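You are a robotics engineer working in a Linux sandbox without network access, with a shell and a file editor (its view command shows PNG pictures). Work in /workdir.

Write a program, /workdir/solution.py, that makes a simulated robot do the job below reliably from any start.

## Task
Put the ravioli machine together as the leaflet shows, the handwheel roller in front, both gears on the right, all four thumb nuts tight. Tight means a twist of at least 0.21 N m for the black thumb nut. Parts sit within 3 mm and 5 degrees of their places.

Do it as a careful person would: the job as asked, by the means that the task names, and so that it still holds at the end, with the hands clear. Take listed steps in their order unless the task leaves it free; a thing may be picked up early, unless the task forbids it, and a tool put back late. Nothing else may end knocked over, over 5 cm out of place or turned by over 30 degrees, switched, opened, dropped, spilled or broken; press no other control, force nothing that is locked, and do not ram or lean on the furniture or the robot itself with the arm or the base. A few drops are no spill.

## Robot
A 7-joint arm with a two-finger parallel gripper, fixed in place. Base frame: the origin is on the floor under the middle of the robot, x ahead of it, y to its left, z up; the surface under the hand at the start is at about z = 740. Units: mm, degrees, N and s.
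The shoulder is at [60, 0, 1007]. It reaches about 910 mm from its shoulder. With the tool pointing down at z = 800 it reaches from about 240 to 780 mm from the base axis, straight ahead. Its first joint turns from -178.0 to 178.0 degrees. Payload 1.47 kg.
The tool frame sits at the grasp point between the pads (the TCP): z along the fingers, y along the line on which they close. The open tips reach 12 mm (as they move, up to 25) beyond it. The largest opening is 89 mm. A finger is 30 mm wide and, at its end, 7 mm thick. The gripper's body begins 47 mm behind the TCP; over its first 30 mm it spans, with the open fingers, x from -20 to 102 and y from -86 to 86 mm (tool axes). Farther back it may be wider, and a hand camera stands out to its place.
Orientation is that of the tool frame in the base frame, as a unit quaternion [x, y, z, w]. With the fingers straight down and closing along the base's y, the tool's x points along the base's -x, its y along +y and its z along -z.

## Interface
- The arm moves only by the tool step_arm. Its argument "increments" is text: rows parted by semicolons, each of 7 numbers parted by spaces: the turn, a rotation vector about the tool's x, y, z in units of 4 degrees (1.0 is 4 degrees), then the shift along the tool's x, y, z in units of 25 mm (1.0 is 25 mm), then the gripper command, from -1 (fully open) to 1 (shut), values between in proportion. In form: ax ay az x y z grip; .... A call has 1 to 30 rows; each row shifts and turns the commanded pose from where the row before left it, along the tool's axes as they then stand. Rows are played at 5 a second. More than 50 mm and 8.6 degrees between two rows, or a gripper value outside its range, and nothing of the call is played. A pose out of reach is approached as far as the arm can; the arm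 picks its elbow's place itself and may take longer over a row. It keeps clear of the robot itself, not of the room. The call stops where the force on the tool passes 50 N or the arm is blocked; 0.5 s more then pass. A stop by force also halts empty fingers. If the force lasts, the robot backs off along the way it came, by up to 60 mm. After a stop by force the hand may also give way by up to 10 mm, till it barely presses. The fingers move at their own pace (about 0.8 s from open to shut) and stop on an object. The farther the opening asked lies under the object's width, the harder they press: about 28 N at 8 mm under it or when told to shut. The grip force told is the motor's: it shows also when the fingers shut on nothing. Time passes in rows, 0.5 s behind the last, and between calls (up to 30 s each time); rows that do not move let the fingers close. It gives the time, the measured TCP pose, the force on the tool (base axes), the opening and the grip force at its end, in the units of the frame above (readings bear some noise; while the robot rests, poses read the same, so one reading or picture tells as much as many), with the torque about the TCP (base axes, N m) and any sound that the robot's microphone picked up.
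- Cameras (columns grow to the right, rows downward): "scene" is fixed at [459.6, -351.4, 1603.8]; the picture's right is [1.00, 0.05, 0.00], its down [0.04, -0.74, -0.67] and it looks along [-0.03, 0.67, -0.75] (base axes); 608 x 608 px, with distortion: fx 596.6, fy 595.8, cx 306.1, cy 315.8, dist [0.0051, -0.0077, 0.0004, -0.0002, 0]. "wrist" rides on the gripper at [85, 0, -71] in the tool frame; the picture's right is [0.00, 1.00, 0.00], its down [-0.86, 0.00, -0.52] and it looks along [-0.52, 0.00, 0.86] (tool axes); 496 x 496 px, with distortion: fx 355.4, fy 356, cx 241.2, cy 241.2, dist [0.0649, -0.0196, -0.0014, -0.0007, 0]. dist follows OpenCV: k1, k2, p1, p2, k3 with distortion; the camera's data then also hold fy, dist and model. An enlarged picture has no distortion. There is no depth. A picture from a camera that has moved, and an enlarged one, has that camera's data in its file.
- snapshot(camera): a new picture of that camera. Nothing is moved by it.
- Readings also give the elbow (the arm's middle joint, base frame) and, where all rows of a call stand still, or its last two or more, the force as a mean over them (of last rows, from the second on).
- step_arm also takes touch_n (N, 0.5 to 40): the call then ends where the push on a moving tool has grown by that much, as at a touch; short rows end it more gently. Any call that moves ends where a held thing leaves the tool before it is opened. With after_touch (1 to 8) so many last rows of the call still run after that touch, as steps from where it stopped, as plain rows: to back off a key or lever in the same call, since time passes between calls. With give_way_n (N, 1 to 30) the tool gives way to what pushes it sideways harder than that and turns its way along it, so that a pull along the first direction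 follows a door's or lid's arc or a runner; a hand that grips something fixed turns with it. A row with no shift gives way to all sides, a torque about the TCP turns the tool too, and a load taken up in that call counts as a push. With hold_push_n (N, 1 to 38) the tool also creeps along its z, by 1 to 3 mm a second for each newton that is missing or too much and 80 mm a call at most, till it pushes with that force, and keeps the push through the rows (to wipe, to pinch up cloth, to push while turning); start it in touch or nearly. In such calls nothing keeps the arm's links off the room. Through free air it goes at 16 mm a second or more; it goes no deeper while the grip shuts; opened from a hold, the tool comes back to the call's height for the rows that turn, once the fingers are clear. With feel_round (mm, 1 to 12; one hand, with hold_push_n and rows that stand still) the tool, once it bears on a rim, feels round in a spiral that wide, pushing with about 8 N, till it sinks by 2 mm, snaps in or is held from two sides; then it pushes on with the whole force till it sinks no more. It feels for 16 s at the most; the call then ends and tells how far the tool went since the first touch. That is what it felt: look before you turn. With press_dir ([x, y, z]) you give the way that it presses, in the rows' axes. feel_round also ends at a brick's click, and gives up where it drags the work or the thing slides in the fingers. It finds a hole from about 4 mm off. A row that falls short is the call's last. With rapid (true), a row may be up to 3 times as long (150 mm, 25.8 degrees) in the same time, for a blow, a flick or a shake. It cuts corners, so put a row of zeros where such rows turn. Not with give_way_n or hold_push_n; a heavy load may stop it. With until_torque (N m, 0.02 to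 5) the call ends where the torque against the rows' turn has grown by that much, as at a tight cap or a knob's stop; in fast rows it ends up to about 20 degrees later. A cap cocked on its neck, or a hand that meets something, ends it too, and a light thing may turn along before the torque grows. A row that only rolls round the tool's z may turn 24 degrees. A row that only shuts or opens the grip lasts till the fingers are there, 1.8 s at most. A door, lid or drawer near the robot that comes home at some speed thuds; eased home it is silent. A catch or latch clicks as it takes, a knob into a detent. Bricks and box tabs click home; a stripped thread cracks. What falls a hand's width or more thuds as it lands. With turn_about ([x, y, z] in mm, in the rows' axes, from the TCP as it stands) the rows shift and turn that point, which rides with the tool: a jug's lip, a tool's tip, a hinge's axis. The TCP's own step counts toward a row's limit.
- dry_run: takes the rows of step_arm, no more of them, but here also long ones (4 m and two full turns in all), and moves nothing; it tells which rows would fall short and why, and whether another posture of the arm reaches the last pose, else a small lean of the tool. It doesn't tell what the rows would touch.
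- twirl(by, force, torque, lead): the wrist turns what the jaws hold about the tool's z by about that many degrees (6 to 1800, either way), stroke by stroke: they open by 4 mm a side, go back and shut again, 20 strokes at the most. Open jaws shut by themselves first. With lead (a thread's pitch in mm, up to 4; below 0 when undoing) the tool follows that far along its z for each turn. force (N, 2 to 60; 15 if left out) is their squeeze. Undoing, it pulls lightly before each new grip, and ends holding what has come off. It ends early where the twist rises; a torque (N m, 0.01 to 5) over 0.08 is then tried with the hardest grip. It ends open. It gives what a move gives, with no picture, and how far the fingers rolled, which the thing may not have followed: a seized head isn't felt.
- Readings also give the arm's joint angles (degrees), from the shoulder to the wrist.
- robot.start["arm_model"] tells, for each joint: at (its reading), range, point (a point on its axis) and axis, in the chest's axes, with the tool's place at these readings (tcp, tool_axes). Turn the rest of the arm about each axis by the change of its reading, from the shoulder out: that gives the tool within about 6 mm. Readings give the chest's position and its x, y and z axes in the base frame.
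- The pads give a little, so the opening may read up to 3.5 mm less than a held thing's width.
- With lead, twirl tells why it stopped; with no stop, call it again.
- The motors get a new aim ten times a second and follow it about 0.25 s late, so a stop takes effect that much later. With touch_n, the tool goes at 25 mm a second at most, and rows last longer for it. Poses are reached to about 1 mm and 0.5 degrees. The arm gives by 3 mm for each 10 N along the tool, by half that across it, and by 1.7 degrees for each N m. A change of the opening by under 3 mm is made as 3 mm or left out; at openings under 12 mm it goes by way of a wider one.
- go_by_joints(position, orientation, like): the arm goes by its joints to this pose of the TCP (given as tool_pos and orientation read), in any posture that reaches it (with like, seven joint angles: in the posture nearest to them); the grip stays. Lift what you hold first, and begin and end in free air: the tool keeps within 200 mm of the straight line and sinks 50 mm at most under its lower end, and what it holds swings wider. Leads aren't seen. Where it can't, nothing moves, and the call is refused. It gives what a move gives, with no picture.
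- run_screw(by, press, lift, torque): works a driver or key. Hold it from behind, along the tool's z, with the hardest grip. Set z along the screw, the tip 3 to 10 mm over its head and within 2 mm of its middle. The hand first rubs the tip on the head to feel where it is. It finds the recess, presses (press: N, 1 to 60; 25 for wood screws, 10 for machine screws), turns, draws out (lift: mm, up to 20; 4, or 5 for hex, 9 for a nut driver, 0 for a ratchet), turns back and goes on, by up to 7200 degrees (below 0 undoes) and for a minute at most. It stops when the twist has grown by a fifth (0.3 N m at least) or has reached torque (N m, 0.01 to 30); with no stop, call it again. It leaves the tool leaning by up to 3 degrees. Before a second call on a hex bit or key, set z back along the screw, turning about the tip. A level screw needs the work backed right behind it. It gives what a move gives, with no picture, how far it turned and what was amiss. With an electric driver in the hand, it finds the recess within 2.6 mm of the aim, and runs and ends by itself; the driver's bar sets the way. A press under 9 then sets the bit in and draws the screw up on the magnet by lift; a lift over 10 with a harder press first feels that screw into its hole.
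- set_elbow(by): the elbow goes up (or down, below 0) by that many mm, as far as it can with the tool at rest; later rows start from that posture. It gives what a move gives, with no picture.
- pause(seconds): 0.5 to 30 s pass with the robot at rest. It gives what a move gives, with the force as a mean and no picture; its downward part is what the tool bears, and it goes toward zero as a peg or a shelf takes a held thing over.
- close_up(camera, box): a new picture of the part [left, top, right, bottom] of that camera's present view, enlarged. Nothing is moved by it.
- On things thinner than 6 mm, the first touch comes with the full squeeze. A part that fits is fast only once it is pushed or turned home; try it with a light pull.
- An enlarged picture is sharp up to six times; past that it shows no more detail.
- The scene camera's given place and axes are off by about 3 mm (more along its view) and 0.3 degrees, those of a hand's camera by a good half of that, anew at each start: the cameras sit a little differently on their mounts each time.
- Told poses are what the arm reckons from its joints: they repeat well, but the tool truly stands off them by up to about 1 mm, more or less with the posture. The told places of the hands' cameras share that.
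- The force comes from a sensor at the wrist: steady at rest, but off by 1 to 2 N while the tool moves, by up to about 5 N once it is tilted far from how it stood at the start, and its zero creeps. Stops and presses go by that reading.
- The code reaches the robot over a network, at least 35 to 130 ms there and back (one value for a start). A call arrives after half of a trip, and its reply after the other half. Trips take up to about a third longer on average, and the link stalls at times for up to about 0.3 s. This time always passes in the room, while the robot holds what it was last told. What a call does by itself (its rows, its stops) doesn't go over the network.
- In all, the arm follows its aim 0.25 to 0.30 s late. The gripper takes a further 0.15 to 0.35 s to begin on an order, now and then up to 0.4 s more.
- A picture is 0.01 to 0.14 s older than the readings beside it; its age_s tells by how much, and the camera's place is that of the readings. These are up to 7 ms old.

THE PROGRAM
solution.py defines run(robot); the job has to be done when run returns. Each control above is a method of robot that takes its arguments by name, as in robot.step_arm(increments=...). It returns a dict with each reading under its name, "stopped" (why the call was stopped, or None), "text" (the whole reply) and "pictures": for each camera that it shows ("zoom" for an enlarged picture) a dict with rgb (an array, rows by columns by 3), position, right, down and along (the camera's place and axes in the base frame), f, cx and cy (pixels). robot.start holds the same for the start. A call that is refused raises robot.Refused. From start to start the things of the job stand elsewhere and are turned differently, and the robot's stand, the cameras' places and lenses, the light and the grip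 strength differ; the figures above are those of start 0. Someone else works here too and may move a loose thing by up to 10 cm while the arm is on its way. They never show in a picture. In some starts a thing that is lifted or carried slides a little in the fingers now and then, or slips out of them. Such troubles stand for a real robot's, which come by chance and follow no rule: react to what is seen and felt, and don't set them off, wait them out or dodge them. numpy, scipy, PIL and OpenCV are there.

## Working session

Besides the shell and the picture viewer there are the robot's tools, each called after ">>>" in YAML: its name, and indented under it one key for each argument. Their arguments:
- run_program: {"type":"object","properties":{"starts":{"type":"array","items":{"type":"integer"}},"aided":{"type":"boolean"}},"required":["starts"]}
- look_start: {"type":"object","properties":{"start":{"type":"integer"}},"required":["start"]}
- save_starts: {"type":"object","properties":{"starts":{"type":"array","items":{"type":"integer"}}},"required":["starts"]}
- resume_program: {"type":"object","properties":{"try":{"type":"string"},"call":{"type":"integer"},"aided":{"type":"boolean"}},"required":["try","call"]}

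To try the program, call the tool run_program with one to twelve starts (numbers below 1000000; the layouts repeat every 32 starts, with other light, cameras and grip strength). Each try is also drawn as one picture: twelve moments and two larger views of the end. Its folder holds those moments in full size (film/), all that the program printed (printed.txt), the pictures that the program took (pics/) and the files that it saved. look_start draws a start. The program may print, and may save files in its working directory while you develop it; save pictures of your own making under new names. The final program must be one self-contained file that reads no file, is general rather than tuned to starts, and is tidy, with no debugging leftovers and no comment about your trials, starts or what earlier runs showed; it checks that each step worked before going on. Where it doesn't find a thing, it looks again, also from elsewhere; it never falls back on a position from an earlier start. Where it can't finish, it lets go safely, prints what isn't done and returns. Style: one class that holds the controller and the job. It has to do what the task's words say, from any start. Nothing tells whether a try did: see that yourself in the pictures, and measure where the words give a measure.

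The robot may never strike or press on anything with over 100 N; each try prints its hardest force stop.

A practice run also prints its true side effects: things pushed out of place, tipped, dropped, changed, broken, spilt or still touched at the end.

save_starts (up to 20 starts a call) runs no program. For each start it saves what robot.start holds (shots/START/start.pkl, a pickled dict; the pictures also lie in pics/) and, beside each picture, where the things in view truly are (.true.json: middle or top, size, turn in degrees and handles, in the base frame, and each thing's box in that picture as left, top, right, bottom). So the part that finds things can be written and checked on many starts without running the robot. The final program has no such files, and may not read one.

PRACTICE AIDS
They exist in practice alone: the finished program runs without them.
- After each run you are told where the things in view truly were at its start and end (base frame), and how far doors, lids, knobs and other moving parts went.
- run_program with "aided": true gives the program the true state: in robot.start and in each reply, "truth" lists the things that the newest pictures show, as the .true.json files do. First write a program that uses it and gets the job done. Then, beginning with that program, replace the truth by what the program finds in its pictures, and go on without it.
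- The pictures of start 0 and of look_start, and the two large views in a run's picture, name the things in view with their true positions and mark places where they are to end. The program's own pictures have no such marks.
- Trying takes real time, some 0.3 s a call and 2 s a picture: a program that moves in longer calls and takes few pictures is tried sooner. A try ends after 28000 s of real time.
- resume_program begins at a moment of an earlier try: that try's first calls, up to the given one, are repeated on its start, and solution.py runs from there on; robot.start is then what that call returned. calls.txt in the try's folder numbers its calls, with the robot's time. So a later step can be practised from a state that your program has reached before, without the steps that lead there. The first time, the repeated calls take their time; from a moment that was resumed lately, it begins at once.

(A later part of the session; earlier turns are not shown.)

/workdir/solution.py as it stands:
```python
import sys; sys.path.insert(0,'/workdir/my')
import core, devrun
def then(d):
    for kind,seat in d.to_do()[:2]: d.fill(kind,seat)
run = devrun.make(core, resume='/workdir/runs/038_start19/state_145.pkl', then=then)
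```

View /workdir/my/a.png

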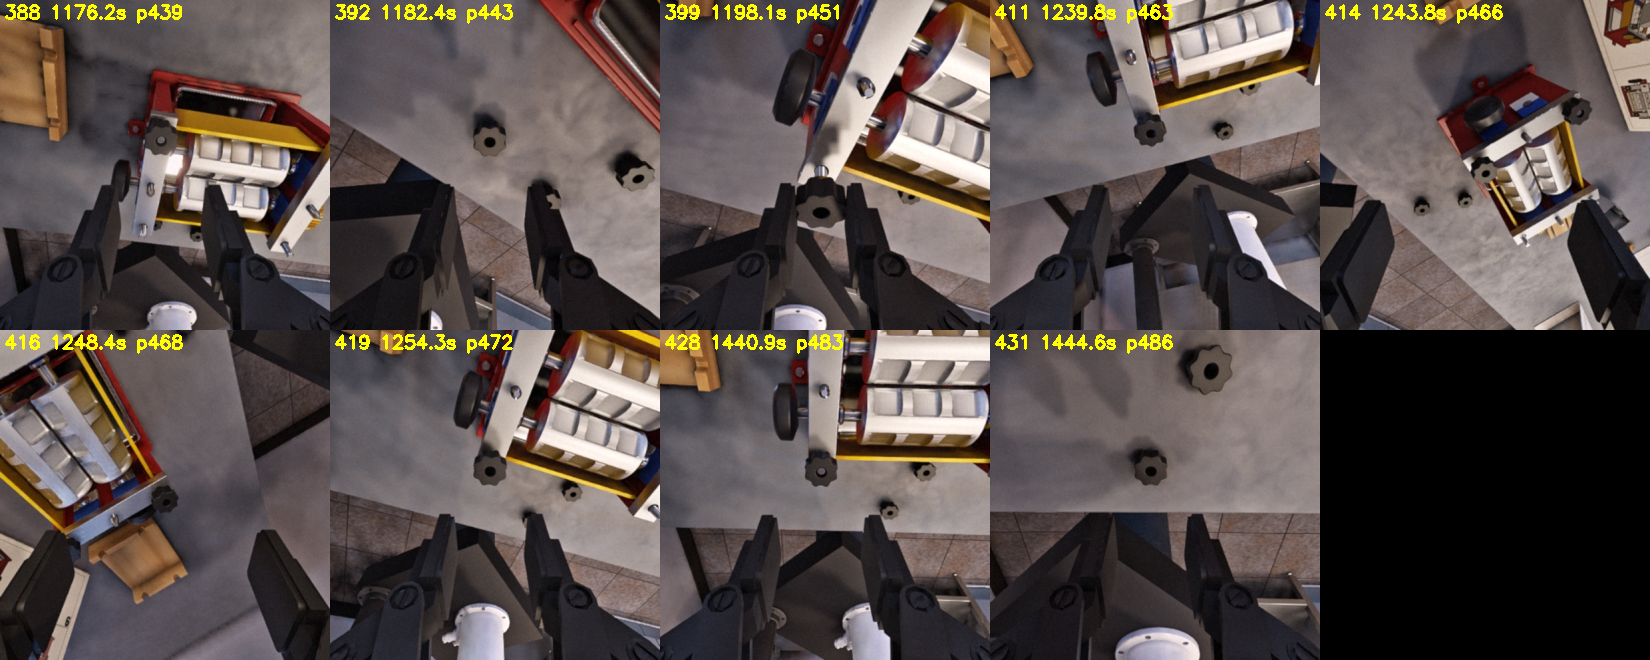

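```bash
cd /workdir/my; for p in "2 12 7 0" "10 4 14 8"; do ( for n in $p; do python mock1.py $n; echo $n $(grep -cE "SHORT" /tmp/mock/$n/log.txt) $(grep -E "Setback|Error|GIVE|END|Not done|together" /tmp/mock/$n/log.txt | sort | uniq -c | cut -c1-90); done ) & done; wait; for n in 2 12 7 0 10 4 14 8; do grep go_by /tmp/mock/$n/log.txt | grep -v w88 | sed 's/.*go_by \[//; s/\].*//' | awk '{printf "%d ",$3}'; echo; done
```

```text
10 0 1 END robot 674s wall 90s 1 The machine is put together.
2 0 1 END robot 695s wall 109s 1 The machine is put together.
4 0 1 END robot 598s wall 49s 1 The machine is put together.
12 0 1 END robot 619s wall 49s 1 The machine is put together.
7 0 1 END robot 619s wall 56s 1 The machine is put together.
14 0 1 END robot 663s wall 82s 1 The machine is put together.
0 0 1 END robot 616s wall 49s 1 The machine is put together.
8 0 1 END robot 634s wall 62s 1 The machine is put together.
121 254 94 178 220 123 220 123 260 213 263 123 220 191 250 133 300 224 268 129 228 121 272 206 73 129 228 240 161 320 240 128 380 143 213 213 246 119 214 214 214 174 214 214 102 119 214 163 330 424 
121 257 94 178 220 123 220 148 220 138 223 186 249 159 300 154 228 129 271 184 268 184 244 240 154 325 240 164 449 173 283 213 246 144 214 174 244 174 214 144 244 163 330 424 
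121 254 94 178 260 123 220 123 260 178 220 191 257 186 300 224 268 129 228 184 228 129 268 240 161 280 240 161 323 143 283 143 213 174 214 214 244 174 214 214 244 159 286 424 
121 254 94 148 220 123 220 123 263 218 236 229 252 226 300 129 228 129 228 154 228 146 272 240 161 280 240 161 320 118 283 213 246 214 214 214 244 144 284 174 214 184 286 424 
121 254 94 123 220 123 220 123 263 215 268 123 220 189 307 186 300 129 228 154 228 235 229 207 144 129 268 240 129 320 240 158 320 118 283 213 246 144 214 214 214 144 214 214 244 164 259 424 
121 254 94 148 220 123 220 178 220 218 220 188 304 188 300 154 228 129 228 129 268 184 326 240 161 320 240 161 250 118 283 183 227 174 214 174 244 119 214 174 244 152 385 424 
121 254 94 148 220 123 220 148 220 214 264 123 220 189 304 188 300 154 228 129 228 184 228 129 268 240 161 320 240 161 320 173 243 206 288 214 214 174 214 174 214 174 72 119 284 135 326 424 
121 254 94 178 220 123 220 123 260 148 260 188 209 188 300 224 228 129 228 129 268 184 228 240 161 320 240 161 280 173 213 183 227 174 284 174 244 144 214 136 268 119 244 160 329 424 
```

```bash
cd /workdir/src; cat p3_vision.py; python -m pyflakes ../my/core.py 2>&1 | head; awk 'length>100' ../my/core.py
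```

```text
# ---------------------------------------------------------------------------
# Vision

def make_view(picture, camera, cover):
    """A picture with its edges and colours; cover holds the solids of the hand."""
    rgb = np.asarray(picture['rgb'], np.float32)
    soft = cv2.GaussianBlur(rgb, (0, 0), 0.8)
    tone = 100 * np.log(soft + 30)
    slopes = [cv2.Sobel(tone, -1, dx, 1 - dx, scale=1 / 8) for dx in (1, 0)]
    return Record(camera=camera, cover=cover, size=np.array(rgb.shape[1::-1]), slopes=slopes,
                  colours=colour_maps(soft), dist=picture.get('dist', np.zeros(5)),
                  focal=np.array([picture['f'], picture.get('fy', picture['f'])]),
                  centre=np.array([picture['cx'], picture['cy']]) - 0.5)


def colour_maps(rgb):
    """How much each pixel has of each colour, judged against the grey of the table."""
    pixels = rgb[::4, ::4].reshape(-1, 3)
    grey = pixels[(np.ptp(pixels, axis=1) < 0.3 * pixels.max(1)) & (pixels.max(1) > 55)]
    red, green, blue = np.moveaxis(rgb / (np.median(grey, 0) if len(grey) else 128), 2, 0) + 0.05
    light = (red + green + blue) / 3

    def ramp(value, none, full):
        return np.clip((value - none) / (full - none), 0, 1).astype(np.float32)

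    plain = ramp(np.abs(red - blue) / light, 0.6, 0.35)
    warm = ramp(green / red, 0.42, 0.55)
    return {'red': ramp(green / red, 0.62, 0.45) * ramp(blue / red, 0.7, 0.5),
            'blue': ramp(red / blue, 0.7, 0.5),
            'yellow': warm * ramp(blue / green, 0.68, 0.48),
            'wood': warm * ramp(blue / red, 0.75, 0.6),
            'white': plain * ramp(light, 1.0, 1.35),
            'black': plain * ramp(light, 0.9, 0.6)}


def project(view, points):
    """Pixels of the points, and which of them fall into the picture."""
    local = apply(inverse(view.camera), points)
    x, y = (local[:, :2] / np.maximum(local[:, 2:], 1)).T
    k1, k2, p1, p2, k3 = view.dist
    r2 = np.minimum(x * x + y * y, 1.5)
    gain = 1 + r2 * (k1 + r2 * (k2 + r2 * k3))
    pixels = np.c_[x * gain + 2 * p1 * x * y + p2 * (r2 + 2 * x * x),
                   y * gain + 2 * p2 * x * y + p1 * (r2 + 2 * y * y)] * view.focal + view.centre
    return pixels, (local[:, 2] > 20) & ((pixels > 4) & (pixels < view.size - 5)).all(1)


def ray(view, pixel):
    return unit(view.camera[:3, :3] @ np.r_[(pixel - view.centre) / view.focal, 1])


def pick(image, pixels):
    pixels = np.asarray(pixels, np.float32)
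    return cv2.remap(image, pixels[..., 0], pixels[..., 1], cv2.INTER_LINEAR,
                     borderMode=cv2.BORDER_REPLICATE)


def outline(form, eye):
    """Edge points of a shape that it does not hide itself, seen from the eye (its own axes)."""
    points, ways = [form.points], [form.ways]
    for start, end, radius in form.tubes:
        axis = unit(np.subtract(end, start))
        toward = np.cross(np.cross(axis, eye - start), axis)
        lean = min(radius / (np.linalg.norm(toward) + 1e-9), 1)
        for side in SIDES:
            out = unit(toward) * lean + side * np.cross(axis, unit(toward)) * np.sqrt(1 - lean ** 2)
            more = samples(np.array([[start, end]]) + radius * out, form.spacing)
            points.append(more[0])
            ways.append(more[1])
    points, ways = np.vstack(points), np.vstack(ways)
    end_on = np.abs((unit(eye - points) * ways).sum(1)) >= 0.97
    keep = ~(hidden(form.walls, points, eye, -0.5) | end_on)
    return points[keep], ways[keep]


def in_sight(view, points, others):
    seen = project(view, points)[1]
    eye = view.camera[:3, 3]
    seen[seen] = ~(hidden(view.cover, points[seen], eye, 1.0)
                   | hidden(others, points[seen], eye, -0.3))
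    return seen


def in_the_way(view, form, pose, solids):
    """Those of the solids that could hide a part of the shape."""
    eye = view.camera[:3, 3]
    middle = apply(pose, form.points.mean(0))
    size = np.linalg.norm(form.points - form.points.mean(0), axis=1).max()
    way = middle - eye
    part = np.clip((solids[:, :3] - eye) @ way / (way @ way), 0, 1)
    off = np.linalg.norm(solids[:, :3] - eye - part[:, None] * way, axis=1)
    return solids[off < size + np.linalg.norm(solids[:, 12:15], axis=1)]


def visible_edges(view, form, pose, others):
    points, ways = outline(form, apply(inverse(pose), view.camera[:3, 3]))
    seen = in_sight(view, apply(pose, points), in_the_way(view, form, pose, others))
    return points[seen], ways[seen]


def edge_offsets(view, points, ways, reach):
    """For each edge point: how many pixels away the picture has such an edge, how sure
    that is, and the pixels per mm that a move of the point makes toward it."""
    pixels = project(view, points)[0]
    tangent = unit(project(view, points + 0.2 * ways)[0] - pixels)
    normal = np.c_[-tangent[:, 1], tangent[:, 0]]
    steps = np.arange(-reach - 0.5, reach + 0.6, 0.5)
    line = pixels[:, None] + normal[:, None] * steps[:, None]
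    gx, gy = (pick(slope, line) for slope in view.slopes)
    across, lengthwise = (np.linalg.norm(gx * way[:, None, :1] + gy * way[:, None, 1:], axis=2)
                          for way in (normal, tangent))
    strength = np.maximum(across - 1.2 * lengthwise, 0)[:, 1:-1]
    peak = (across[:, 1:-1] >= across[:, 2:]) & (across[:, 1:-1] > across[:, :-2])
    merit = peak * np.sqrt(strength) * np.exp(-(steps[1:-1] / reach) ** 2)
    rows, best = np.arange(len(points)), merit.argmax(1)
    before, at, after = (across[rows, best + k] for k in range(3))
    curve = np.minimum(before - 2 * at + after, -1e-6)
    offset = steps[best + 1] + 0.25 * np.clip((before - after) / curve, -2, 2)
    sure = np.clip((strength * peak)[rows, best] / 6 - 0.25, 0, 1)
    local = apply(inverse(view.camera), points)
    pull = np.c_[normal, -(normal * local[:, :2]).sum(1) / local[:, 2]] / local[:, 2:]
    return offset, sure, view.focal[0] * pull @ view.camera[:3, :3].T


def sensitivity(points, pull, basis):
    """Pixels per mm and per degree of a move along and about the axes of the basis."""
    spin = np.radians(np.cross(points - basis[:3, 3], pull))
    return np.c_[pull @ basis[:3, :3], spin @ basis[:3, :3]]


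def nudge(step):
    return shift(*step[:3]) @ turn(step[3:], 1)


def robust_step(rows, offsets, sure, stiffness, so_far, reach):
    """The least-squares step, with little weight on edges that belong to something else."""
    step = np.zeros(len(stiffness))
    for scale in np.maximum(0.5, reach * 0.6 ** np.arange(1, 7)):
        weight = sure / (1 + ((offsets - rows @ step) / scale) ** 2)
        step = np.linalg.solve(rows.T @ (rows * weight[:, None]) + np.diag(stiffness),
                               rows.T @ (weight * offsets) - stiffness * so_far)
    return step


def fit(form, pose, views, others, slack, basis=None, reaches=(6, 4, 3, 2, 2)):
    """Fit a shape to the pictures.  slack tells how far it may be off along and about the
    axes of the basis (the base's axes at its origin, if left out)."""
    basis = shift(*pose[:3, 3]) if basis is None else basis
    in_basis = inverse(basis) @ pose
    stiffness = 3 / np.maximum(slack, 1e-3) ** 2
    total = np.zeros(6)
    for count, reach in enumerate(reaches):
        if count in (0, 2):
            edges = [(view, *visible_edges(view, form, pose, others)) for view in views]
        found = []
        for view, points, ways in edges:
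            if len(points):
                points = apply(pose, points)
                offsets, sure, pull = edge_offsets(view, points, ways @ pose[:3, :3].T, reach)
                found.append((sensitivity(points, pull, basis @ shift(*total[:3])), offsets, sure))
        if not found:
            break
        total += robust_step(*map(np.concatenate, zip(*found)), stiffness, total, reach)
        pose = basis @ nudge(total) @ in_basis
    return pose


def balance(ways):
    """Weights that let the few edges across a long part count beside the many along it."""
    group = np.abs(ways).argmax(1)
    weights = (np.bincount(group)[group] + 0.03 * len(ways)) ** -0.6
    return weights / weights.mean()


def judge(form, pose, views, others):
    """How well the pictures bear out a shape at this pose: the share of its edges and of its
    colours that is there, and how much of it is in sight (1 for a whole view from above)."""
    edges, colours = [np.empty(0)], [np.empty(0)]
    for view in views:
        points, ways = visible_edges(view, form, pose, others)
        if not len(points):
            continue
        offsets, sure, pull = edge_offsets(view, apply(pose, points), ways @ pose[:3, :3].T, 3)
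        allowed = np.maximum(1.2, 0.7 * np.linalg.norm(pull, axis=1))
        edges.append(balance(ways) * sure * np.exp(-0.5 * (offsets / allowed) ** 2))
        eye = apply(inverse(pose), view.camera[:3, 3])
        for name, skin in form.skins.items():
            skin = apply(pose, skin[~hidden(form.walls, skin, eye, -1.2)])
            skin = skin[in_sight(view, skin, in_the_way(view, form, pose, others))]
            if len(skin):
                colours.append(pick(view.colours[name], project(view, skin)[0][:, None])[:, 0])
    edges, colours = np.concatenate(edges), np.concatenate(colours)
    return Record(edges=edges.sum() / max(len(edges), 1),
                  colour=colours.mean() if len(colours) else 1.0,
                  seen=len(edges) / len(outline(form, 500 * Z)[0]))


def open_pixels(view, others):
    """1 where neither the hand nor one of the other solids is in the picture."""
    mask = np.ones(view.size[::-1], np.float32)
    for solid in np.vstack([view.cover, others]):
        corners = surface(solid, solid[12] if solid[15] else 200, -0.5)
        corners = corners[apply(inverse(view.camera), corners)[:, 2] > 15]
        if len(corners) > 2:
            pixels = np.clip(project(view, corners)[0], -4000, 4000)
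            cv2.fillConvexPoly(mask, cv2.convexHull(pixels.round().astype(np.int32)), 0)
    return mask


BINS = 12


def evidence(views, masks, grid, colours):
    """For a level grid of points: how much the pictures show an edge running each of BINS
    ways there, and each of the colours."""
    size = grid.shape[:2]
    total, weight = np.zeros((BINS + len(colours), *size), np.float32), np.zeros(size, np.float32)
    angles = np.arange(BINS) * np.pi / BINS
    for view, mask in zip(views, masks):
        pixels, inside = project(view, grid.reshape(-1, 3))
        pixels, inside = pixels.reshape(*size, 2).astype(np.float32), inside.reshape(size)
        seen = pick(mask, pixels) * inside
        if not seen.any():
            continue
        gx, gy = (pick(slope, pixels) for slope in view.slopes)
        per_y, per_x = (unit(step).astype(np.float32) for step in np.gradient(pixels, axis=(0, 1)))
        dx, dy = (gx * per[..., :1] + gy * per[..., 1:] for per in (per_x, per_y))
        xx, xy, yy = (dx * dx).sum(2), (dx * dy).sum(2), (dy * dy).sum(2)
        power = xx + yy + 1e-6
        sure = np.clip(np.sqrt(power) / 7 - 0.25, 0, 1)
        for index, angle in enumerate(angles):
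            sin, cos = np.float32(np.sin(angle)), np.float32(np.cos(angle))
            share = (xx * sin * sin - 2 * xy * sin * cos + yy * cos * cos) / power
            total[index] += seen * sure * np.clip(5 * share - 3.7, 0, 1)
        for index, name in enumerate(colours):
            total[BINS + index] += seen * pick(view.colours[name], pixels)
        weight += seen
    total /= weight + 0.1
    clutter = total[:BINS].mean(0)
    for layer in total[:BINS]:
        widened = [cv2.dilate(layer, np.ones((width, width))) for width in (2, 3)]
        layer[:] = sum(widened) / 2 - 0.7 * clutter
    return total


def probes_of(form, rest):
    """What to look for where: (point, an edge's heading or a colour's name, weight).
    Around a coloured body, its colour counts against it."""
    eye = apply(inverse(rest), 3000 * Z)
    points, ways = outline(form, eye)
    points, ways = apply(rest, points), ways @ rest[:3, :3].T
    flat = np.flatnonzero(np.abs(ways[:, 2]) < 0.5)
    shares = np.cumsum(balance(ways[flat])) / len(flat)
    chosen = flat[np.searchsorted(shares, np.linspace(0.005, 0.995, 100))]
    probes = [(points[index], np.arctan2(ways[index, 1], ways[index, 0]), times / 100)
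              for index, times in zip(*np.unique(chosen, return_counts=True))]
    skins = {name: apply(rest, skin[~hidden(form.walls, skin, eye, -1.2)])
             for name, skin in form.skins.items()}
    for name, skin in skins.items():
        if len(skin):
            weight = 0.5 * len(skin) / sum(map(len, skins.values()))
            some = skin[::max(1, len(skin) // 25)]
            probes += [(point, name, weight / len(some)) for point in some]
            xs, ys, _ = np.linspace(skin.min(0) - 9, skin.max(0) + 9, 3).T
            probes += [(np.array([xs[i], ys[j], skin[:, 2].max()]), name, -weight / 10)
                       for i, j in np.ndindex(3, 3) if (i, j) != (1, 1)]
    return probes


def search(form, rest, views, others, area, headings, count, cell):
    """The likeliest poses of a shape that lies as rest says.  area is a pose on the table
    with the limits of x and y in its axes."""
    origin, *limits = area
    probes, names = probes_of(form, rest), list(form.skins)
    rim = int(max(np.hypot(*point[:2]) for point, _, _ in probes) / cell) + 2
    x, y = (low + cell * np.arange(-rim, (high - low) // cell + rim + 1) for low, high in limits)
    plane = apply(origin, np.stack(np.broadcast_arrays(x, y[:, None], 0), -1))
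    masks = [open_pixels(view, others) for view in views]
    heights = np.array([point[2] for point, _, _ in probes])
    storeys = np.round(heights / (2.5 * cell))
    layers = {storey: evidence(views, masks, plane + heights[storeys == storey].mean() * Z, names)
              for storey in set(storeys)}

    rows, columns = len(y) - 2 * rim, len(x) - 2 * rim
    best, best_heading = np.full((rows, columns), -1, np.float32), np.zeros((rows, columns))
    for heading in headings:
        spin = turn(Z, heading)[:2, :2] / cell
        score = np.zeros((rows, columns), np.float32)
        for (point, what, weight), storey in zip(probes, storeys):
            index = (BINS + names.index(what) if isinstance(what, str)
                     else round((what + np.radians(heading)) / np.pi * BINS) % BINS)
            column, row = (round(value) + rim for value in spin @ point[:2])
            cv2.scaleAdd(layers[storey][index, row:row + rows, column:column + columns],
                         weight, score, score)
        best_heading[score > best] = heading
        best = np.maximum(best, score)

    found = []
    for _ in range(count):
        row, column = np.unravel_index(best.argmax(), best.shape)
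        found.append((best[row, column], origin @ shift(x[column + rim], y[row + rim])
                      @ turn(Z, best_heading[row, column]) @ rest))
        cv2.circle(best, (int(column), int(row)), 6, -1, -1)
    return found


def calibrate(views, sightings):
    """The frame's pose and the error of the camera's mount, from views on all sides and the
    pose that the frame seems to have in each."""
    form, total, pose = SHAPES['frame'], np.zeros(12), sightings[0]
    stiffness = 3 / np.array([20, 20, 0.05, 0.001, 0.001, 5, 2, 2, 3, 0.25, 0.25, 0.25]) ** 2
    for reach in (40, 6, 4, 3, 2, 2, 2):
        found = []
        for view, sighting in zip(views, sightings):
            view = Record(**{**vars(view), 'camera': view.camera @ nudge(total[6:])})
            local, ways = visible_edges(view, form, pose, solids_of([]))
            points = apply(pose, local)
            offsets, sure, pull = edge_offsets(view, points, ways @ pose[:3, :3].T, reach)
            if reach > 6:
                offsets = ((apply(sighting, local) - points) * pull).sum(1)
            rows = np.c_[sensitivity(points, pull, pose), -sensitivity(points, pull, view.camera)]
            found.append((rows, offsets, sure))
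        total += robust_step(*map(np.concatenate, zip(*found)), stiffness, total, reach)
        pose = sightings[0] @ nudge(total[:6])
    return pose, nudge(total[6:])
python3.13: No module named pyflakes
```

```bash
cd /workdir; cp my/core.py solution.py; cp my/core.py my/versions/v3.py; python -c "import ast;ast.parse(open('solution.py').read())"; grep -nE "open\(|pickle|sys\.|os\." solution.py; wc -l solution.py
```

```text
2097 solution.py
```

>>> run_program:
  starts: [28,29,30,31,51,54,52,44,66,46,47,45]

```text
start 28: the program ran to its end; ended at 1694 s after 419 calls; force stops 0; side effects: none; picture: runs/042_start28/film.png
truly, at the start (base frame, mm): white lower bearing middle [74.0, 764.0, 751.0], turned 133.0 degrees; blue upper bearing middle [-96.0, 663.0, 751.0], turned -152.0 degrees; white lower bearing middle [-47.0, 689.0, 751.0], turned 49.0 degrees; blue upper bearing middle [459.0, 502.0, 751.0], turned -20.0 degrees; white lower bearing middle [140.0, 473.0, 751.0], turned 14.0 degrees; blue upper bearing middle [202.0, 432.0, 751.0], turned -164.0 degrees; white lower bearing middle [12.0, 539.0, 751.0], turned -151.0 degrees; blue upper bearing middle [96.0, 571.0, 751.0], turned 80.0 degrees; handwheel roller middle [162.0, 612.0, 776.0], turned -47.0 degrees; plain roller middle [230.0, 656.0, 776.0], turned -47.0 degrees; catch pan middle [685.0, -28.0, 750.0], turned 171.0 degrees; yellow finger guard middle [595.0, 179.0, 771.0], turned -48.0 degrees; clamp bar middle [476.0, 217.0, 754.0], turned -45.0 degrees; yellow finger guard middle [625.0, 206.0, 771.0], turned -48.0 degrees; clamp bar middle [471.0, 144.0, 754.0], turned -41.0 degrees; filling hopper middle [797.0, 222.0, 772.0], turned -152.0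 degrees
truly, at the end (base frame, mm): white lower bearing middle [468.0, 348.0, 827.0], turned -45.0 degrees; blue upper bearing middle [310.0, 430.0, 849.0], turned 135.0 degrees; white lower bearing middle [430.0, 310.0, 827.0], turned 135.0 degrees; blue upper bearing middle [348.0, 468.0, 849.0], turned -45.0 degrees; white lower bearing middle [310.0, 430.0, 827.0], turned -45.0 degrees; blue upper bearing middle [430.0, 310.0, 849.0], turned 135.0 degrees; blue upper bearing middle [468.0, 348.0, 849.0], turned -44.0 degrees; handwheel roller middle [365.0, 376.0, 838.0], turned -45.0 degrees; plain roller middle [413.0, 403.0, 838.0], turned -45.0 degrees; catch pan middle [389.0, 391.0, 758.0], turned 135.0 degrees; yellow finger guard middle [431.0, 432.0, 833.0], turned 135.0 degrees; clamp bar middle [449.0, 329.0, 874.0], turned -45.0 degrees; yellow finger guard middle [347.0, 346.0, 833.0], turned 135.0 degrees; clamp bar middle [329.0, 449.0, 874.0], turned -45.0 degrees; filling hopper middle [389.0, 389.0, 904.0], turned -45.0 degrees; black thumb nut middle [371.0, 492.0, 881.0], turned 76.0 degrees
Setback: the fingers missed the white bearing.
Setback: it found no way there; nothing moved.
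The machine is put together.

start 29: the program ran to its end; ended at 1625 s after 396 calls; force stops 0; side effects: none; picture: runs/042_start29/film.png
truly, at the start (base frame, mm): white lower bearing middle [252.0, 440.0, 751.0], turned -137.0 degrees; blue upper bearing middle [190.0, 503.0, 751.0], turned -141.0 degrees; white lower bearing middle [198.0, 821.0, 751.0], turned -33.0 degrees; blue upper bearing middle [129.0, 496.0, 751.0], turned -50.0 degrees; white lower bearing middle [309.0, 769.0, 751.0], turned -32.0 degrees; blue upper bearing middle [388.0, 339.0, 751.0], turned 180.0 degrees; white lower bearing middle [139.0, 575.0, 751.0], turned 19.0 degrees; blue upper bearing middle [325.0, 502.0, 751.0], turned 74.0 degrees; handwheel roller middle [214.0, 617.0, 776.0], turned -53.0 degrees; plain roller middle [287.0, 653.0, 776.0], turned -53.0 degrees; catch pan middle [653.0, 92.0, 750.0], turned 150.0 degrees; yellow finger guard middle [670.0, 278.0, 771.0], turned -65.0 degrees; clamp bar middle [558.0, 349.0, 754.0], turned 158.0 degrees; yellow finger guard middle [706.0, 295.0, 771.0], turned -65.0 degrees; clamp bar middle [566.0, 208.0, 754.0], turned 158.0 degrees; filling hopper middle [808.0, 346.0, 772.0], turned -59.0 degrees
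truly, at the end (base frame, mm): white lower bearing middle [381.0, 502.0, 827.0], turned 135.0 degrees; blue upper bearing middle [381.0, 502.0, 849.0], turned 135.0 degrees; white lower bearing middle [501.0, 381.0, 827.0], turned -45.0 degrees; blue upper bearing middle [418.0, 539.0, 849.0], turned -45.0 degrees; white lower bearing middle [538.0, 419.0, 827.0], turned -45.0 degrees; blue upper bearing middle [539.0, 418.0, 849.0], turned 135.0 degrees; white lower bearing middle [418.0, 538.0, 827.0], turned -45.0 degrees; blue upper bearing middle [501.0, 381.0, 849.0], turned 135.0 degrees; handwheel roller middle [435.0, 447.0, 838.0], turned -45.0 degrees; plain roller middle [484.0, 473.0, 838.0], turned -45.0 degrees; catch pan middle [459.0, 461.0, 758.0], turned 135.0 degrees; yellow finger guard middle [502.0, 502.0, 833.0], turned 135.0 degrees; clamp bar middle [520.0, 400.0, 874.0], turned 135.0 degrees; yellow finger guard middle [418.0, 417.0, 833.0], turned 135.0 degrees; clamp bar middle [399.0, 519.0, 874.0], turned 135.0 degrees; filling hopper middle [459.0, 460.0, 904.0], turned -45.0 degrees
Setback: the hopper slipped out of the fingers.
The machine is put together.

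start 30: the program ran to its end; ended at 1568 s after 385 calls; force stops 0; side effects: none; picture: runs/042_start30/film.png
truly, at the start (base frame, mm): white lower bearing middle [57.0, 491.0, 751.0], turned -129.0 degrees; blue upper bearing middle [301.0, 440.0, 751.0], turned 32.0 degrees; white lower bearing middle [342.0, 393.0, 751.0], turned -125.0 degrees; blue upper bearing middle [145.0, 631.0, 751.0], turned 7.0 degrees; white lower bearing middle [188.0, 308.0, 751.0], turned 57.0 degrees; blue upper bearing middle [114.0, 527.0, 751.0], turned -149.0 degrees; white lower bearing middle [364.0, 238.0, 751.0], turned -132.0 degrees; blue upper bearing middle [604.0, 359.0, 751.0], turned -66.0 degrees; handwheel roller middle [315.0, 543.0, 776.0], turned -47.0 degrees; plain roller middle [383.0, 587.0, 776.0], turned -47.0 degrees; catch pan middle [700.0, -137.0, 750.0], turned 137.0 degrees; yellow finger guard middle [680.0, 94.0, 771.0], turned -67.0 degrees; clamp bar middle [504.0, 108.0, 754.0], turned -43.0 degrees; yellow finger guard middle [717.0, 110.0, 771.0], turned -67.0 degrees; clamp bar middle [564.0, 11.0, 754.0], turned -63.0 degrees; filling hopper middle [852.0, 181.0, 772.0], turned 169.0 degrees
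truly, at the end (base frame, mm): white lower bearing middle [453.0, 362.0, 827.0], turned 135.0 degrees; blue upper bearing middle [536.0, 204.0, 849.0], turned -44.0 degrees; white lower bearing middle [416.0, 324.0, 827.0], turned 135.0 degrees; blue upper bearing middle [416.0, 324.0, 849.0], turned -46.0 degrees; white lower bearing middle [574.0, 242.0, 827.0], turned -45.0 degrees; blue upper bearing middle [574.0, 241.0, 849.0], turned 135.0 degrees; white lower bearing middle [536.0, 204.0, 827.0], turned -45.0 degrees; blue upper bearing middle [454.0, 362.0, 849.0], turned -45.0 degrees; handwheel roller middle [471.0, 270.0, 838.0], turned -45.0 degrees; plain roller middle [518.0, 297.0, 838.0], turned -45.0 degrees; catch pan middle [494.0, 284.0, 758.0], turned 135.0 degrees; yellow finger guard middle [537.0, 326.0, 833.0], turned -45.0 degrees; clamp bar middle [556.0, 223.0, 874.0], turned 135.0 degrees; yellow finger guard middle [453.0, 240.0, 833.0], turned -45.0 degrees; clamp bar middle [435.0, 343.0, 874.0], turned -45.0 degrees; filling hopper middle [495.0, 282.0, 904.0], turned -45.0 degrees
Setback: the fingers met something at the pan.
The machine is put together.

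start 31: the program ran to its end; ended at 1575 s after 402 calls; force stops 0; side effects: none; picture: runs/042_start31/film.png
truly, at the start (base frame, mm): white lower bearing middle [662.0, -99.0, 751.0], turned 29.0 degrees; blue upper bearing middle [554.0, -79.0, 751.0], turned 137.0 degrees; white lower bearing middle [520.0, -249.0, 751.0], turned -14.0 degrees; blue upper bearing middle [711.0, -1.0, 751.0], turned 155.0 degrees; white lower bearing middle [647.0, -491.0, 751.0], turned -132.0 degrees; blue upper bearing middle [837.0, -57.0, 751.0], turned 144.0 degrees; white lower bearing middle [508.0, -161.0, 751.0], turned 138.0 degrees; blue upper bearing middle [735.0, -396.0, 751.0], turned -167.0 degrees; handwheel roller middle [717.0, -207.0, 776.0], turned -135.0 degrees; plain roller middle [763.0, -274.0, 776.0], turned -135.0 degrees; catch pan middle [139.0, -621.0, 750.0], turned 132.0 degrees; yellow finger guard middle [343.0, -591.0, 771.0], turned -150.0 degrees; clamp bar middle [280.0, -449.0, 754.0], turned -132.0 degrees; yellow finger guard middle [363.0, -626.0, 771.0], turned -150.0 degrees; clamp bar middle [220.0, -523.0, 754.0], turned -141.0 degrees; filling hopper middle [482.0, -732.0, 772.0], turned 164.0 degrees
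truly, at the end (base frame, mm): white lower bearing middle [574.0, -383.0, 827.0], turned 45.0 degrees; blue upper bearing middle [574.0, -383.0, 849.0], turned 45.0 degrees; white lower bearing middle [416.0, -466.0, 827.0], turned -135.0 degrees; blue upper bearing middle [537.0, -346.0, 849.0], turned 45.0 degrees; white lower bearing middle [454.0, -503.0, 827.0], turned -135.0 degrees; blue upper bearing middle [416.0, -466.0, 849.0], turned 45.0 degrees; white lower bearing middle [536.0, -345.0, 827.0], turned 45.0 degrees; blue upper bearing middle [453.0, -503.0, 849.0], turned -135.0 degrees; handwheel roller middle [482.0, -400.0, 838.0], turned -135.0 degrees; plain roller middle [509.0, -448.0, 838.0], turned -135.0 degrees; catch pan middle [497.0, -424.0, 758.0], turned -135.0 degrees; yellow finger guard middle [537.0, -466.0, 833.0], turned 45.0 degrees; clamp bar middle [436.0, -485.0, 874.0], turned -135.0 degrees; yellow finger guard middle [452.0, -383.0, 833.0], turned -135.0 degrees; clamp bar middle [555.0, -364.0, 874.0], turned -135.0 degrees; filling hopper middle [496.0, -425.0, 904.0], turned -135.0 degrees
Setback: the fingers missed the nut.
The machine is put together.

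start 51: the program ran to its end; ended at 1649 s after 420 calls; force stops 0; side effects: none; picture: runs/042_start51/film.png
truly, at the start (base frame, mm): white lower bearing middle [378.0, 523.0, 751.0], turned -146.0 degrees; blue upper bearing middle [102.0, 654.0, 751.0], turned -152.0 degrees; white lower bearing middle [225.0, 453.0, 751.0], turned -165.0 degrees; blue upper bearing middle [551.0, 551.0, 751.0], turned 66.0 degrees; white lower bearing middle [269.0, 530.0, 751.0], turned -158.0 degrees; blue upper bearing middle [363.0, 290.0, 751.0], turned 80.0 degrees; white lower bearing middle [166.0, 607.0, 751.0], turned -158.0 degrees; blue upper bearing middle [188.0, 538.0, 751.0], turned 132.0 degrees; handwheel roller middle [294.0, 691.0, 776.0], turned -34.0 degrees; plain roller middle [351.0, 749.0, 776.0], turned -34.0 degrees; catch pan middle [632.0, 67.0, 750.0], turned -63.0 degrees; yellow finger guard middle [713.0, 189.0, 771.0], turned -45.0 degrees; clamp bar middle [500.0, 203.0, 754.0], turned -56.0 degrees; yellow finger guard middle [741.0, 218.0, 771.0], turned -45.0 degrees; clamp bar middle [555.0, 179.0, 754.0], turned -44.0 degrees; filling hopper middle [806.0, 285.0, 772.0], turned 143.0 degrees
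truly, at the end (base frame, mm): white lower bearing middle [574.0, 384.0, 827.0], turned -45.0 degrees; blue upper bearing middle [453.0, 504.0, 849.0], turned 135.0 degrees; white lower bearing middle [416.0, 466.0, 827.0], turned 135.0 degrees; blue upper bearing middle [536.0, 345.0, 849.0], turned -44.0 degrees; white lower bearing middle [536.0, 346.0, 827.0], turned 135.0 degrees; blue upper bearing middle [574.0, 383.0, 849.0], turned 136.0 degrees; white lower bearing middle [453.0, 504.0, 827.0], turned 135.0 degrees; blue upper bearing middle [416.0, 466.0, 849.0], turned 135.0 degrees; handwheel roller middle [471.0, 411.0, 838.0], turned -45.0 degrees; plain roller middle [518.0, 439.0, 838.0], turned -45.0 degrees; catch pan middle [495.0, 426.0, 758.0], turned -45.0 degrees; yellow finger guard middle [537.0, 467.0, 833.0], turned -45.0 degrees; clamp bar middle [435.0, 485.0, 874.0], turned -45.0 degrees; yellow finger guard middle [453.0, 382.0, 833.0], turned -45.0 degrees; clamp bar middle [555.0, 365.0, 874.0], turned -45.0 degrees; filling hopper middle [496.0, 425.0, 904.0], turned 135.0 degrees
Setback: the fingers missed the white bearing.
The machine is put together.

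start 54: the program ran to its end; ended at 1643 s after 412 calls; force stops 0; side effects: none; picture: runs/042_start54/film.png
truly, at the start (base frame, mm): white lower bearing middle [58.0, 549.0, 751.0], turned -74.0 degrees; blue upper bearing middle [331.0, 441.0, 751.0], turned 70.0 degrees; white lower bearing middle [225.0, 382.0, 751.0], turned -131.0 degrees; blue upper bearing middle [125.0, 630.0, 751.0], turned -103.0 degrees; white lower bearing middle [219.0, 541.0, 751.0], turned -154.0 degrees; blue upper bearing middle [465.0, 472.0, 751.0], turned 26.0 degrees; white lower bearing middle [589.0, 457.0, 751.0], turned 87.0 degrees; blue upper bearing middle [126.0, 494.0, 751.0], turned -18.0 degrees; handwheel roller middle [333.0, 584.0, 776.0], turned -49.0 degrees; plain roller middle [403.0, 625.0, 776.0], turned -49.0 degrees; catch pan middle [817.0, -104.0, 750.0], turned -107.0 degrees; yellow finger guard middle [711.0, 81.0, 771.0], turned -52.0 degrees; clamp bar middle [555.0, 90.0, 754.0], turned -46.0 degrees; yellow finger guard middle [742.0, 105.0, 771.0], turned -52.0 degrees; clamp bar middle [599.0, 12.0, 754.0], turned -63.0 degrees; filling hopper middle [893.0, 199.0, 772.0], turned 27.0 degrees
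truly, at the end (base frame, mm): white lower bearing middle [451.0, 359.0, 827.0], turned -45.0 degrees; blue upper bearing middle [609.0, 277.0, 849.0], turned -45.0 degrees; white lower bearing middle [610.0, 277.0, 827.0], turned 135.0 degrees; blue upper bearing middle [452.0, 359.0, 849.0], turned 135.0 degrees; white lower bearing middle [489.0, 397.0, 827.0], turned 135.0 degrees; blue upper bearing middle [572.0, 240.0, 849.0], turned -45.0 degrees; white lower bearing middle [571.0, 239.0, 827.0], turned 135.0 degrees; blue upper bearing middle [489.0, 397.0, 849.0], turned -46.0 degrees; handwheel roller middle [506.0, 305.0, 838.0], turned -45.0 degrees; plain roller middle [555.0, 331.0, 838.0], turned -45.0 degrees; catch pan middle [530.0, 320.0, 758.0], turned -45.0 degrees; yellow finger guard middle [573.0, 360.0, 833.0], turned -45.0 degrees; clamp bar middle [590.0, 258.0, 874.0], turned -45.0 degrees; yellow finger guard middle [487.0, 276.0, 833.0], turned -45.0 degrees; clamp bar middle [471.0, 379.0, 874.0], turned -45.0 degrees; filling hopper middle [531.0, 319.0, 904.0], turned -45.0 degrees
Setback: the blue bearing does not sit right.
Setback: the fingers cannot get at the blue bearing.
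The machine is put together.

start 52: the program ran to its end; ended at 1757 s after 461 calls; force stops 0; side effects: none; picture: runs/042_start52/film.png
truly, at the start (base frame, mm): white lower bearing middle [193.0, 481.0, 751.0], turned 37.0 degrees; blue upper bearing middle [-5.0, 609.0, 751.0], turned -130.0 degrees; white lower bearing middle [-10.0, 513.0, 751.0], turned -43.0 degrees; blue upper bearing middle [190.0, 380.0, 751.0], turned -51.0 degrees; white lower bearing middle [87.0, 551.0, 751.0], turned -96.0 degrees; blue upper bearing middle [9.0, 688.0, 751.0], turned 106.0 degrees; white lower bearing middle [371.0, 551.0, 751.0], turned -164.0 degrees; blue upper bearing middle [275.0, 339.0, 751.0], turned -131.0 degrees; handwheel roller middle [175.0, 610.0, 776.0], turned -45.0 degrees; plain roller middle [242.0, 656.0, 776.0], turned -45.0 degrees; catch pan middle [561.0, 31.0, 750.0], turned -179.0 degrees; yellow finger guard middle [591.0, 203.0, 771.0], turned -47.0 degrees; clamp bar middle [461.0, 245.0, 754.0], turned -38.0 degrees; yellow finger guard middle [620.0, 230.0, 771.0], turned -47.0 degrees; clamp bar middle [450.0, 124.0, 754.0], turned -50.0 degrees; filling hopper middle [703.0, 272.0, 772.0], turned -25.0 degrees
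truly, at the end (base frame, mm): white lower bearing middle [310.0, 430.0, 827.0], turned -45.0 degrees; blue upper bearing middle [347.0, 468.0, 849.0], turned 135.0 degrees; white lower bearing middle [347.0, 468.0, 827.0], turned -45.0 degrees; blue upper bearing middle [468.0, 348.0, 849.0], turned 135.0 degrees; white lower bearing middle [468.0, 348.0, 827.0], turned 135.0 degrees; blue upper bearing middle [309.0, 430.0, 849.0], turned 135.0 degrees; white lower bearing middle [431.0, 310.0, 827.0], turned 135.0 degrees; blue upper bearing middle [431.0, 310.0, 849.0], turned -45.0 degrees; handwheel roller middle [366.0, 374.0, 838.0], turned -45.0 degrees; plain roller middle [412.0, 403.0, 838.0], turned -45.0 degrees; catch pan middle [388.0, 391.0, 758.0], turned -45.0 degrees; yellow finger guard middle [431.0, 431.0, 833.0], turned 135.0 degrees; clamp bar middle [450.0, 329.0, 874.0], turned -45.0 degrees; yellow finger guard middle [346.0, 346.0, 833.0], turned 135.0 degrees; clamp bar middle [329.0, 449.0, 874.0], turned -45.0 degrees; filling hopper middle [389.0, 389.0, 904.0], turned 135.0 degrees
Setback: the nut slipped out of the fingers.
Setback: it found no way there; nothing moved.
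Setback: it found no way there; nothing moved.
Setback: it found no way there; nothing moved.
Setback: it found no way there; nothing moved.
The machine is put together.

start 44: the program ran to its end; ended at 1684 s after 412 calls; force stops 0; side effects: none; picture: runs/042_start44/film.png
truly, at the start (base frame, mm): white lower bearing middle [212.0, 374.0, 751.0], turned -77.0 degrees; blue upper bearing middle [300.0, 228.0, 751.0], turned -7.0 degrees; white lower bearing middle [376.0, 266.0, 751.0], turned 106.0 degrees; blue upper bearing middle [148.0, 358.0, 751.0], turned -63.0 degrees; white lower bearing middle [620.0, 327.0, 751.0], turned 79.0 degrees; blue upper bearing middle [356.0, 124.0, 751.0], turned -111.0 degrees; white lower bearing middle [476.0, 289.0, 751.0], turned -59.0 degrees; blue upper bearing middle [485.0, 110.0, 751.0], turned 103.0 degrees; handwheel roller middle [347.0, 402.0, 776.0], turned -46.0 degrees; plain roller middle [415.0, 447.0, 776.0], turned -46.0 degrees; catch pan middle [820.0, -230.0, 750.0], turned -35.0 degrees; yellow finger guard middle [830.0, -50.0, 771.0], turned -49.0 degrees; clamp bar middle [652.0, 11.0, 754.0], turned -49.0 degrees; yellow finger guard middle [860.0, -24.0, 771.0], turned -49.0 degrees; clamp bar middle [662.0, -70.0, 754.0], turned 123.0 degrees; filling hopper middle [914.0, 24.0, 772.0], turned -46.0 degrees
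truly, at the end (base frame, mm): white lower bearing middle [560.0, 256.0, 827.0], turned -45.0 degrees; blue upper bearing middle [522.0, 218.0, 849.0], turned -45.0 degrees; white lower bearing middle [642.0, 98.0, 827.0], turned 135.0 degrees; blue upper bearing middle [560.0, 255.0, 849.0], turned -45.0 degrees; white lower bearing middle [680.0, 136.0, 827.0], turned -45.0 degrees; blue upper bearing middle [680.0, 136.0, 849.0], turned -45.0 degrees; white lower bearing middle [522.0, 219.0, 827.0], turned -45.0 degrees; blue upper bearing middle [643.0, 98.0, 849.0], turned 135.0 degrees; handwheel roller middle [577.0, 164.0, 838.0], turned -45.0 degrees; plain roller middle [626.0, 190.0, 838.0], turned -45.0 degrees; catch pan middle [601.0, 178.0, 758.0], turned -45.0 degrees; yellow finger guard middle [643.0, 220.0, 833.0], turned -45.0 degrees; clamp bar middle [662.0, 116.0, 874.0], turned -45.0 degrees; yellow finger guard middle [559.0, 135.0, 833.0], turned 135.0 degrees; clamp bar middle [540.0, 236.0, 874.0], turned 135.0 degrees; filling hopper middle [601.0, 177.0, 904.0], turned -44.0 degrees
Setback: the fingers missed the white bearing.
The machine is put together.

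start 66: the program ran to its end; ended at 1759 s after 438 calls; force stops 0; side effects: none; picture: runs/042_start66/film.png
truly, at the start (base frame, mm): white lower bearing middle [146.0, 460.0, 751.0], turned -90.0 degrees; blue upper bearing middle [189.0, 774.0, 751.0], turned -9.0 degrees; white lower bearing middle [236.0, 586.0, 751.0], turned -163.0 degrees; blue upper bearing middle [247.0, 488.0, 751.0], turned -19.0 degrees; white lower bearing middle [347.0, 488.0, 751.0], turned 145.0 degrees; blue upper bearing middle [395.0, 453.0, 751.0], turned -136.0 degrees; white lower bearing middle [560.0, 531.0, 751.0], turned 80.0 degrees; blue upper bearing middle [144.0, 596.0, 751.0], turned -85.0 degrees; handwheel roller middle [366.0, 600.0, 776.0], turned -35.0 degrees; plain roller middle [424.0, 657.0, 776.0], turned -35.0 degrees; catch pan middle [694.0, 23.0, 750.0], turned 171.0 degrees; yellow finger guard middle [731.0, 183.0, 771.0], turned -60.0 degrees; clamp bar middle [518.0, 239.0, 754.0], turned -129.0 degrees; yellow finger guard middle [765.0, 203.0, 771.0], turned -60.0 degrees; clamp bar middle [568.0, 128.0, 754.0], turned -46.0 degrees; filling hopper middle [880.0, 287.0, 772.0], turned 60.0 degrees
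truly, at the end (base frame, mm): white lower bearing middle [609.0, 348.0, 827.0], turned -45.0 degrees; blue upper bearing middle [609.0, 348.0, 849.0], turned -44.0 degrees; white lower bearing middle [451.0, 431.0, 827.0], turned 135.0 degrees; blue upper bearing middle [489.0, 468.0, 849.0], turned -45.0 degrees; white lower bearing middle [489.0, 468.0, 827.0], turned 135.0 degrees; blue upper bearing middle [572.0, 310.0, 849.0], turned 136.0 degrees; white lower bearing middle [571.0, 310.0, 827.0], turned 135.0 degrees; blue upper bearing middle [451.0, 431.0, 849.0], turned -45.0 degrees; handwheel roller middle [506.0, 376.0, 838.0], turned -45.0 degrees; plain roller middle [554.0, 403.0, 838.0], turned -45.0 degrees; catch pan middle [530.0, 391.0, 758.0], turned 135.0 degrees; yellow finger guard middle [573.0, 431.0, 833.0], turned -45.0 degrees; clamp bar middle [591.0, 329.0, 874.0], turned 135.0 degrees; yellow finger guard middle [488.0, 347.0, 833.0], turned 135.0 degrees; clamp bar middle [470.0, 448.0, 874.0], turned -45.0 degrees; filling hopper middle [531.0, 389.0, 904.0], turned 135.0 degrees
Setback: the fingers missed the white bearing.
The machine is put together.

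start 46: the program ran to its end; ended at 2205 s after 559 calls; force stops 0; side effects: none; picture: runs/042_start46/film.png
truly, at the start (base frame, mm): white lower bearing middle [65.0, 589.0, 751.0], turned 175.0 degrees; blue upper bearing middle [213.0, 435.0, 751.0], turned -137.0 degrees; white lower bearing middle [149.0, 395.0, 751.0], turned 38.0 degrees; blue upper bearing middle [241.0, 315.0, 751.0], turned 13.0 degrees; white lower bearing middle [396.0, 460.0, 751.0], turned -20.0 degrees; blue upper bearing middle [99.0, 635.0, 751.0], turned 34.0 degrees; white lower bearing middle [193.0, 356.0, 751.0], turned 130.0 degrees; blue upper bearing middle [425.0, 577.0, 751.0], turned -127.0 degrees; handwheel roller middle [240.0, 541.0, 776.0], turned -50.0 degrees; plain roller middle [311.0, 582.0, 776.0], turned -50.0 degrees; catch pan middle [638.0, -81.0, 750.0], turned 50.0 degrees; yellow finger guard middle [679.0, 109.0, 771.0], turned -44.0 degrees; clamp bar middle [624.0, 293.0, 754.0], turned -155.0 degrees; yellow finger guard middle [707.0, 138.0, 771.0], turned -44.0 degrees; clamp bar middle [548.0, 98.0, 754.0], turned 101.0 degrees; filling hopper middle [835.0, 200.0, 772.0], turned -127.0 degrees
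truly, at the end (base frame, mm): white lower bearing middle [501.0, 240.0, 827.0], turned 135.0 degrees; blue upper bearing middle [381.0, 360.0, 849.0], turned 135.0 degrees; white lower bearing middle [539.0, 277.0, 827.0], turned -45.0 degrees; blue upper bearing middle [538.0, 277.0, 849.0], turned -45.0 degrees; white lower bearing middle [380.0, 360.0, 827.0], turned 135.0 degrees; blue upper bearing middle [419.0, 397.0, 849.0], turned -45.0 degrees; white lower bearing middle [418.0, 397.0, 827.0], turned 135.0 degrees; blue upper bearing middle [501.0, 239.0, 849.0], turned 135.0 degrees; handwheel roller middle [435.0, 305.0, 838.0], turned -45.0 degrees; plain roller middle [483.0, 332.0, 838.0], turned -45.0 degrees; catch pan middle [459.0, 320.0, 758.0], turned -45.0 degrees; yellow finger guard middle [502.0, 360.0, 833.0], turned -45.0 degrees; clamp bar middle [520.0, 258.0, 874.0], turned -45.0 degrees; yellow finger guard middle [418.0, 276.0, 833.0], turned -45.0 degrees; clamp bar middle [400.0, 378.0, 874.0], turned 135.0 degrees; filling hopper middle [459.0, 319.0, 904.0], turned -45.0 degrees
Setback: the pan slipped out of the fingers.
Setback: the white bearing slipped out of the fingers.
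Setback: the white bearing slipped out of the fingers.
Setback: the white bearing is not where it was.
Setback: the white bearing is not where it was.
Setback: it found no way there; nothing moved.
Setback: it found no way there; nothing moved.
Setback: the blue bearing slipped out of the fingers.
The machine is put together.

start 47: the program ran to its end; ended at 1542 s after 392 calls; force stops 1, the hardest at 62 N; side effects: none; picture: runs/042_start47/film.png
truly, at the start (base frame, mm): white lower bearing middle [373.0, 523.0, 751.0], turned -18.0 degrees; blue upper bearing middle [431.0, 372.0, 751.0], turned 66.0 degrees; white lower bearing middle [426.0, 522.0, 751.0], turned 173.0 degrees; blue upper bearing middle [363.0, 442.0, 751.0], turned -49.0 degrees; white lower bearing middle [351.0, 354.0, 751.0], turned -80.0 degrees; blue upper bearing middle [478.0, 443.0, 751.0], turned 141.0 degrees; white lower bearing middle [350.0, -139.0, 751.0], turned 112.0 degrees; blue upper bearing middle [417.0, 119.0, 751.0], turned -54.0 degrees; handwheel roller middle [554.0, 331.0, 776.0], turned -85.0 degrees; plain roller middle [635.0, 323.0, 776.0], turned -85.0 degrees; catch pan middle [410.0, -422.0, 750.0], turned 134.0 degrees; yellow finger guard middle [580.0, -291.0, 771.0], turned -108.0 degrees; clamp bar middle [519.0, -175.0, 754.0], turned -93.0 degrees; yellow finger guard middle [618.0, -304.0, 771.0], turned -108.0 degrees; clamp bar middle [463.0, -260.0, 754.0], turned -68.0 degrees; filling hopper middle [712.0, -61.0, 772.0], turned 82.0 degrees
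truly, at the end (base frame, mm): white lower bearing middle [577.0, 85.0, 827.0], turned -90.0 degrees; blue upper bearing middle [523.0, -85.0, 849.0], turned 90.0 degrees; white lower bearing middle [524.0, 85.0, 827.0], turned 90.0 degrees; blue upper bearing middle [523.0, 85.0, 849.0], turned -90.0 degrees; white lower bearing middle [577.0, -85.0, 827.0], turned -90.0 degrees; blue upper bearing middle [577.0, 85.0, 849.0], turned 90.0 degrees; white lower bearing middle [523.0, -85.0, 827.0], turned 90.0 degrees; blue upper bearing middle [577.0, -85.0, 849.0], turned -91.0 degrees; handwheel roller middle [524.0, 8.0, 838.0], turned -90.0 degrees; plain roller middle [577.0, -8.0, 838.0], turned -90.0 degrees; catch pan middle [551.0, 1.0, 758.0], turned -90.0 degrees; yellow finger guard middle [610.0, -1.0, 833.0], turned -90.0 degrees; clamp bar middle [551.0, -86.0, 874.0], turned -90.0 degrees; yellow finger guard middle [490.0, 1.0, 833.0], turned -90.0 degrees; clamp bar middle [550.0, 85.0, 874.0], turned -90.0 degrees; filling hopper middle [550.0, 0.0, 904.0], turned -90.0 degrees
Setback: the force on the tool passed its limit at 62 N (the readings are from after the stop); the commanded pose is now the measured one.
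The machine is put together.

start 45: the program ran to its end; ended at 1469 s after 367 calls; force stops 0; side effects: none; picture: runs/042_start45/film.png
truly, at the start (base frame, mm): white lower bearing middle [5.0, 546.0, 751.0], turned -146.0 degrees; blue upper bearing middle [130.0, 565.0, 751.0], turned 7.0 degrees; white lower bearing middle [60.0, 596.0, 751.0], turned 48.0 degrees; blue upper bearing middle [158.0, 440.0, 751.0], turned 104.0 degrees; white lower bearing middle [207.0, 478.0, 751.0], turned -113.0 degrees; blue upper bearing middle [226.0, 419.0, 751.0], turned 84.0 degrees; white lower bearing middle [84.0, 454.0, 751.0], turned -180.0 degrees; blue upper bearing middle [475.0, 523.0, 751.0], turned 109.0 degrees; handwheel roller middle [199.0, 604.0, 776.0], turned -48.0 degrees; plain roller middle [268.0, 647.0, 776.0], turned -48.0 degrees; catch pan middle [675.0, 18.0, 750.0], turned 133.0 degrees; yellow finger guard middle [577.0, 246.0, 771.0], turned -57.0 degrees; clamp bar middle [425.0, 180.0, 754.0], turned 158.0 degrees; yellow finger guard middle [611.0, 267.0, 771.0], turned -57.0 degrees; clamp bar middle [508.0, 123.0, 754.0], turned -56.0 degrees; filling hopper middle [756.0, 298.0, 772.0], turned -48.0 degrees
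truly, at the end (base frame, mm): white lower bearing middle [310.0, 431.0, 827.0], turned 135.0 degrees; blue upper bearing middle [347.0, 468.0, 849.0], turned -45.0 degrees; white lower bearing middle [468.0, 348.0, 827.0], turned -45.0 degrees; blue upper bearing middle [468.0, 348.0, 849.0], turned 134.0 degrees; white lower bearing middle [431.0, 310.0, 827.0], turned 135.0 degrees; blue upper bearing middle [431.0, 310.0, 849.0], turned -45.0 degrees; white lower bearing middle [347.0, 468.0, 827.0], turned 135.0 degrees; blue upper bearing middle [310.0, 431.0, 849.0], turned 135.0 degrees; handwheel roller middle [365.0, 376.0, 838.0], turned -45.0 degrees; plain roller middle [413.0, 403.0, 838.0], turned -45.0 degrees; catch pan middle [388.0, 390.0, 758.0], turned -45.0 degrees; yellow finger guard middle [431.0, 432.0, 833.0], turned 135.0 degrees; clamp bar middle [449.0, 329.0, 874.0], turned 135.0 degrees; yellow finger guard middle [347.0, 346.0, 833.0], turned 135.0 degrees; clamp bar middle [329.0, 450.0, 874.0], turned -45.0 degrees; filling hopper middle [389.0, 388.0, 904.0], turned 135.0 degrees
The machine is put together.
```

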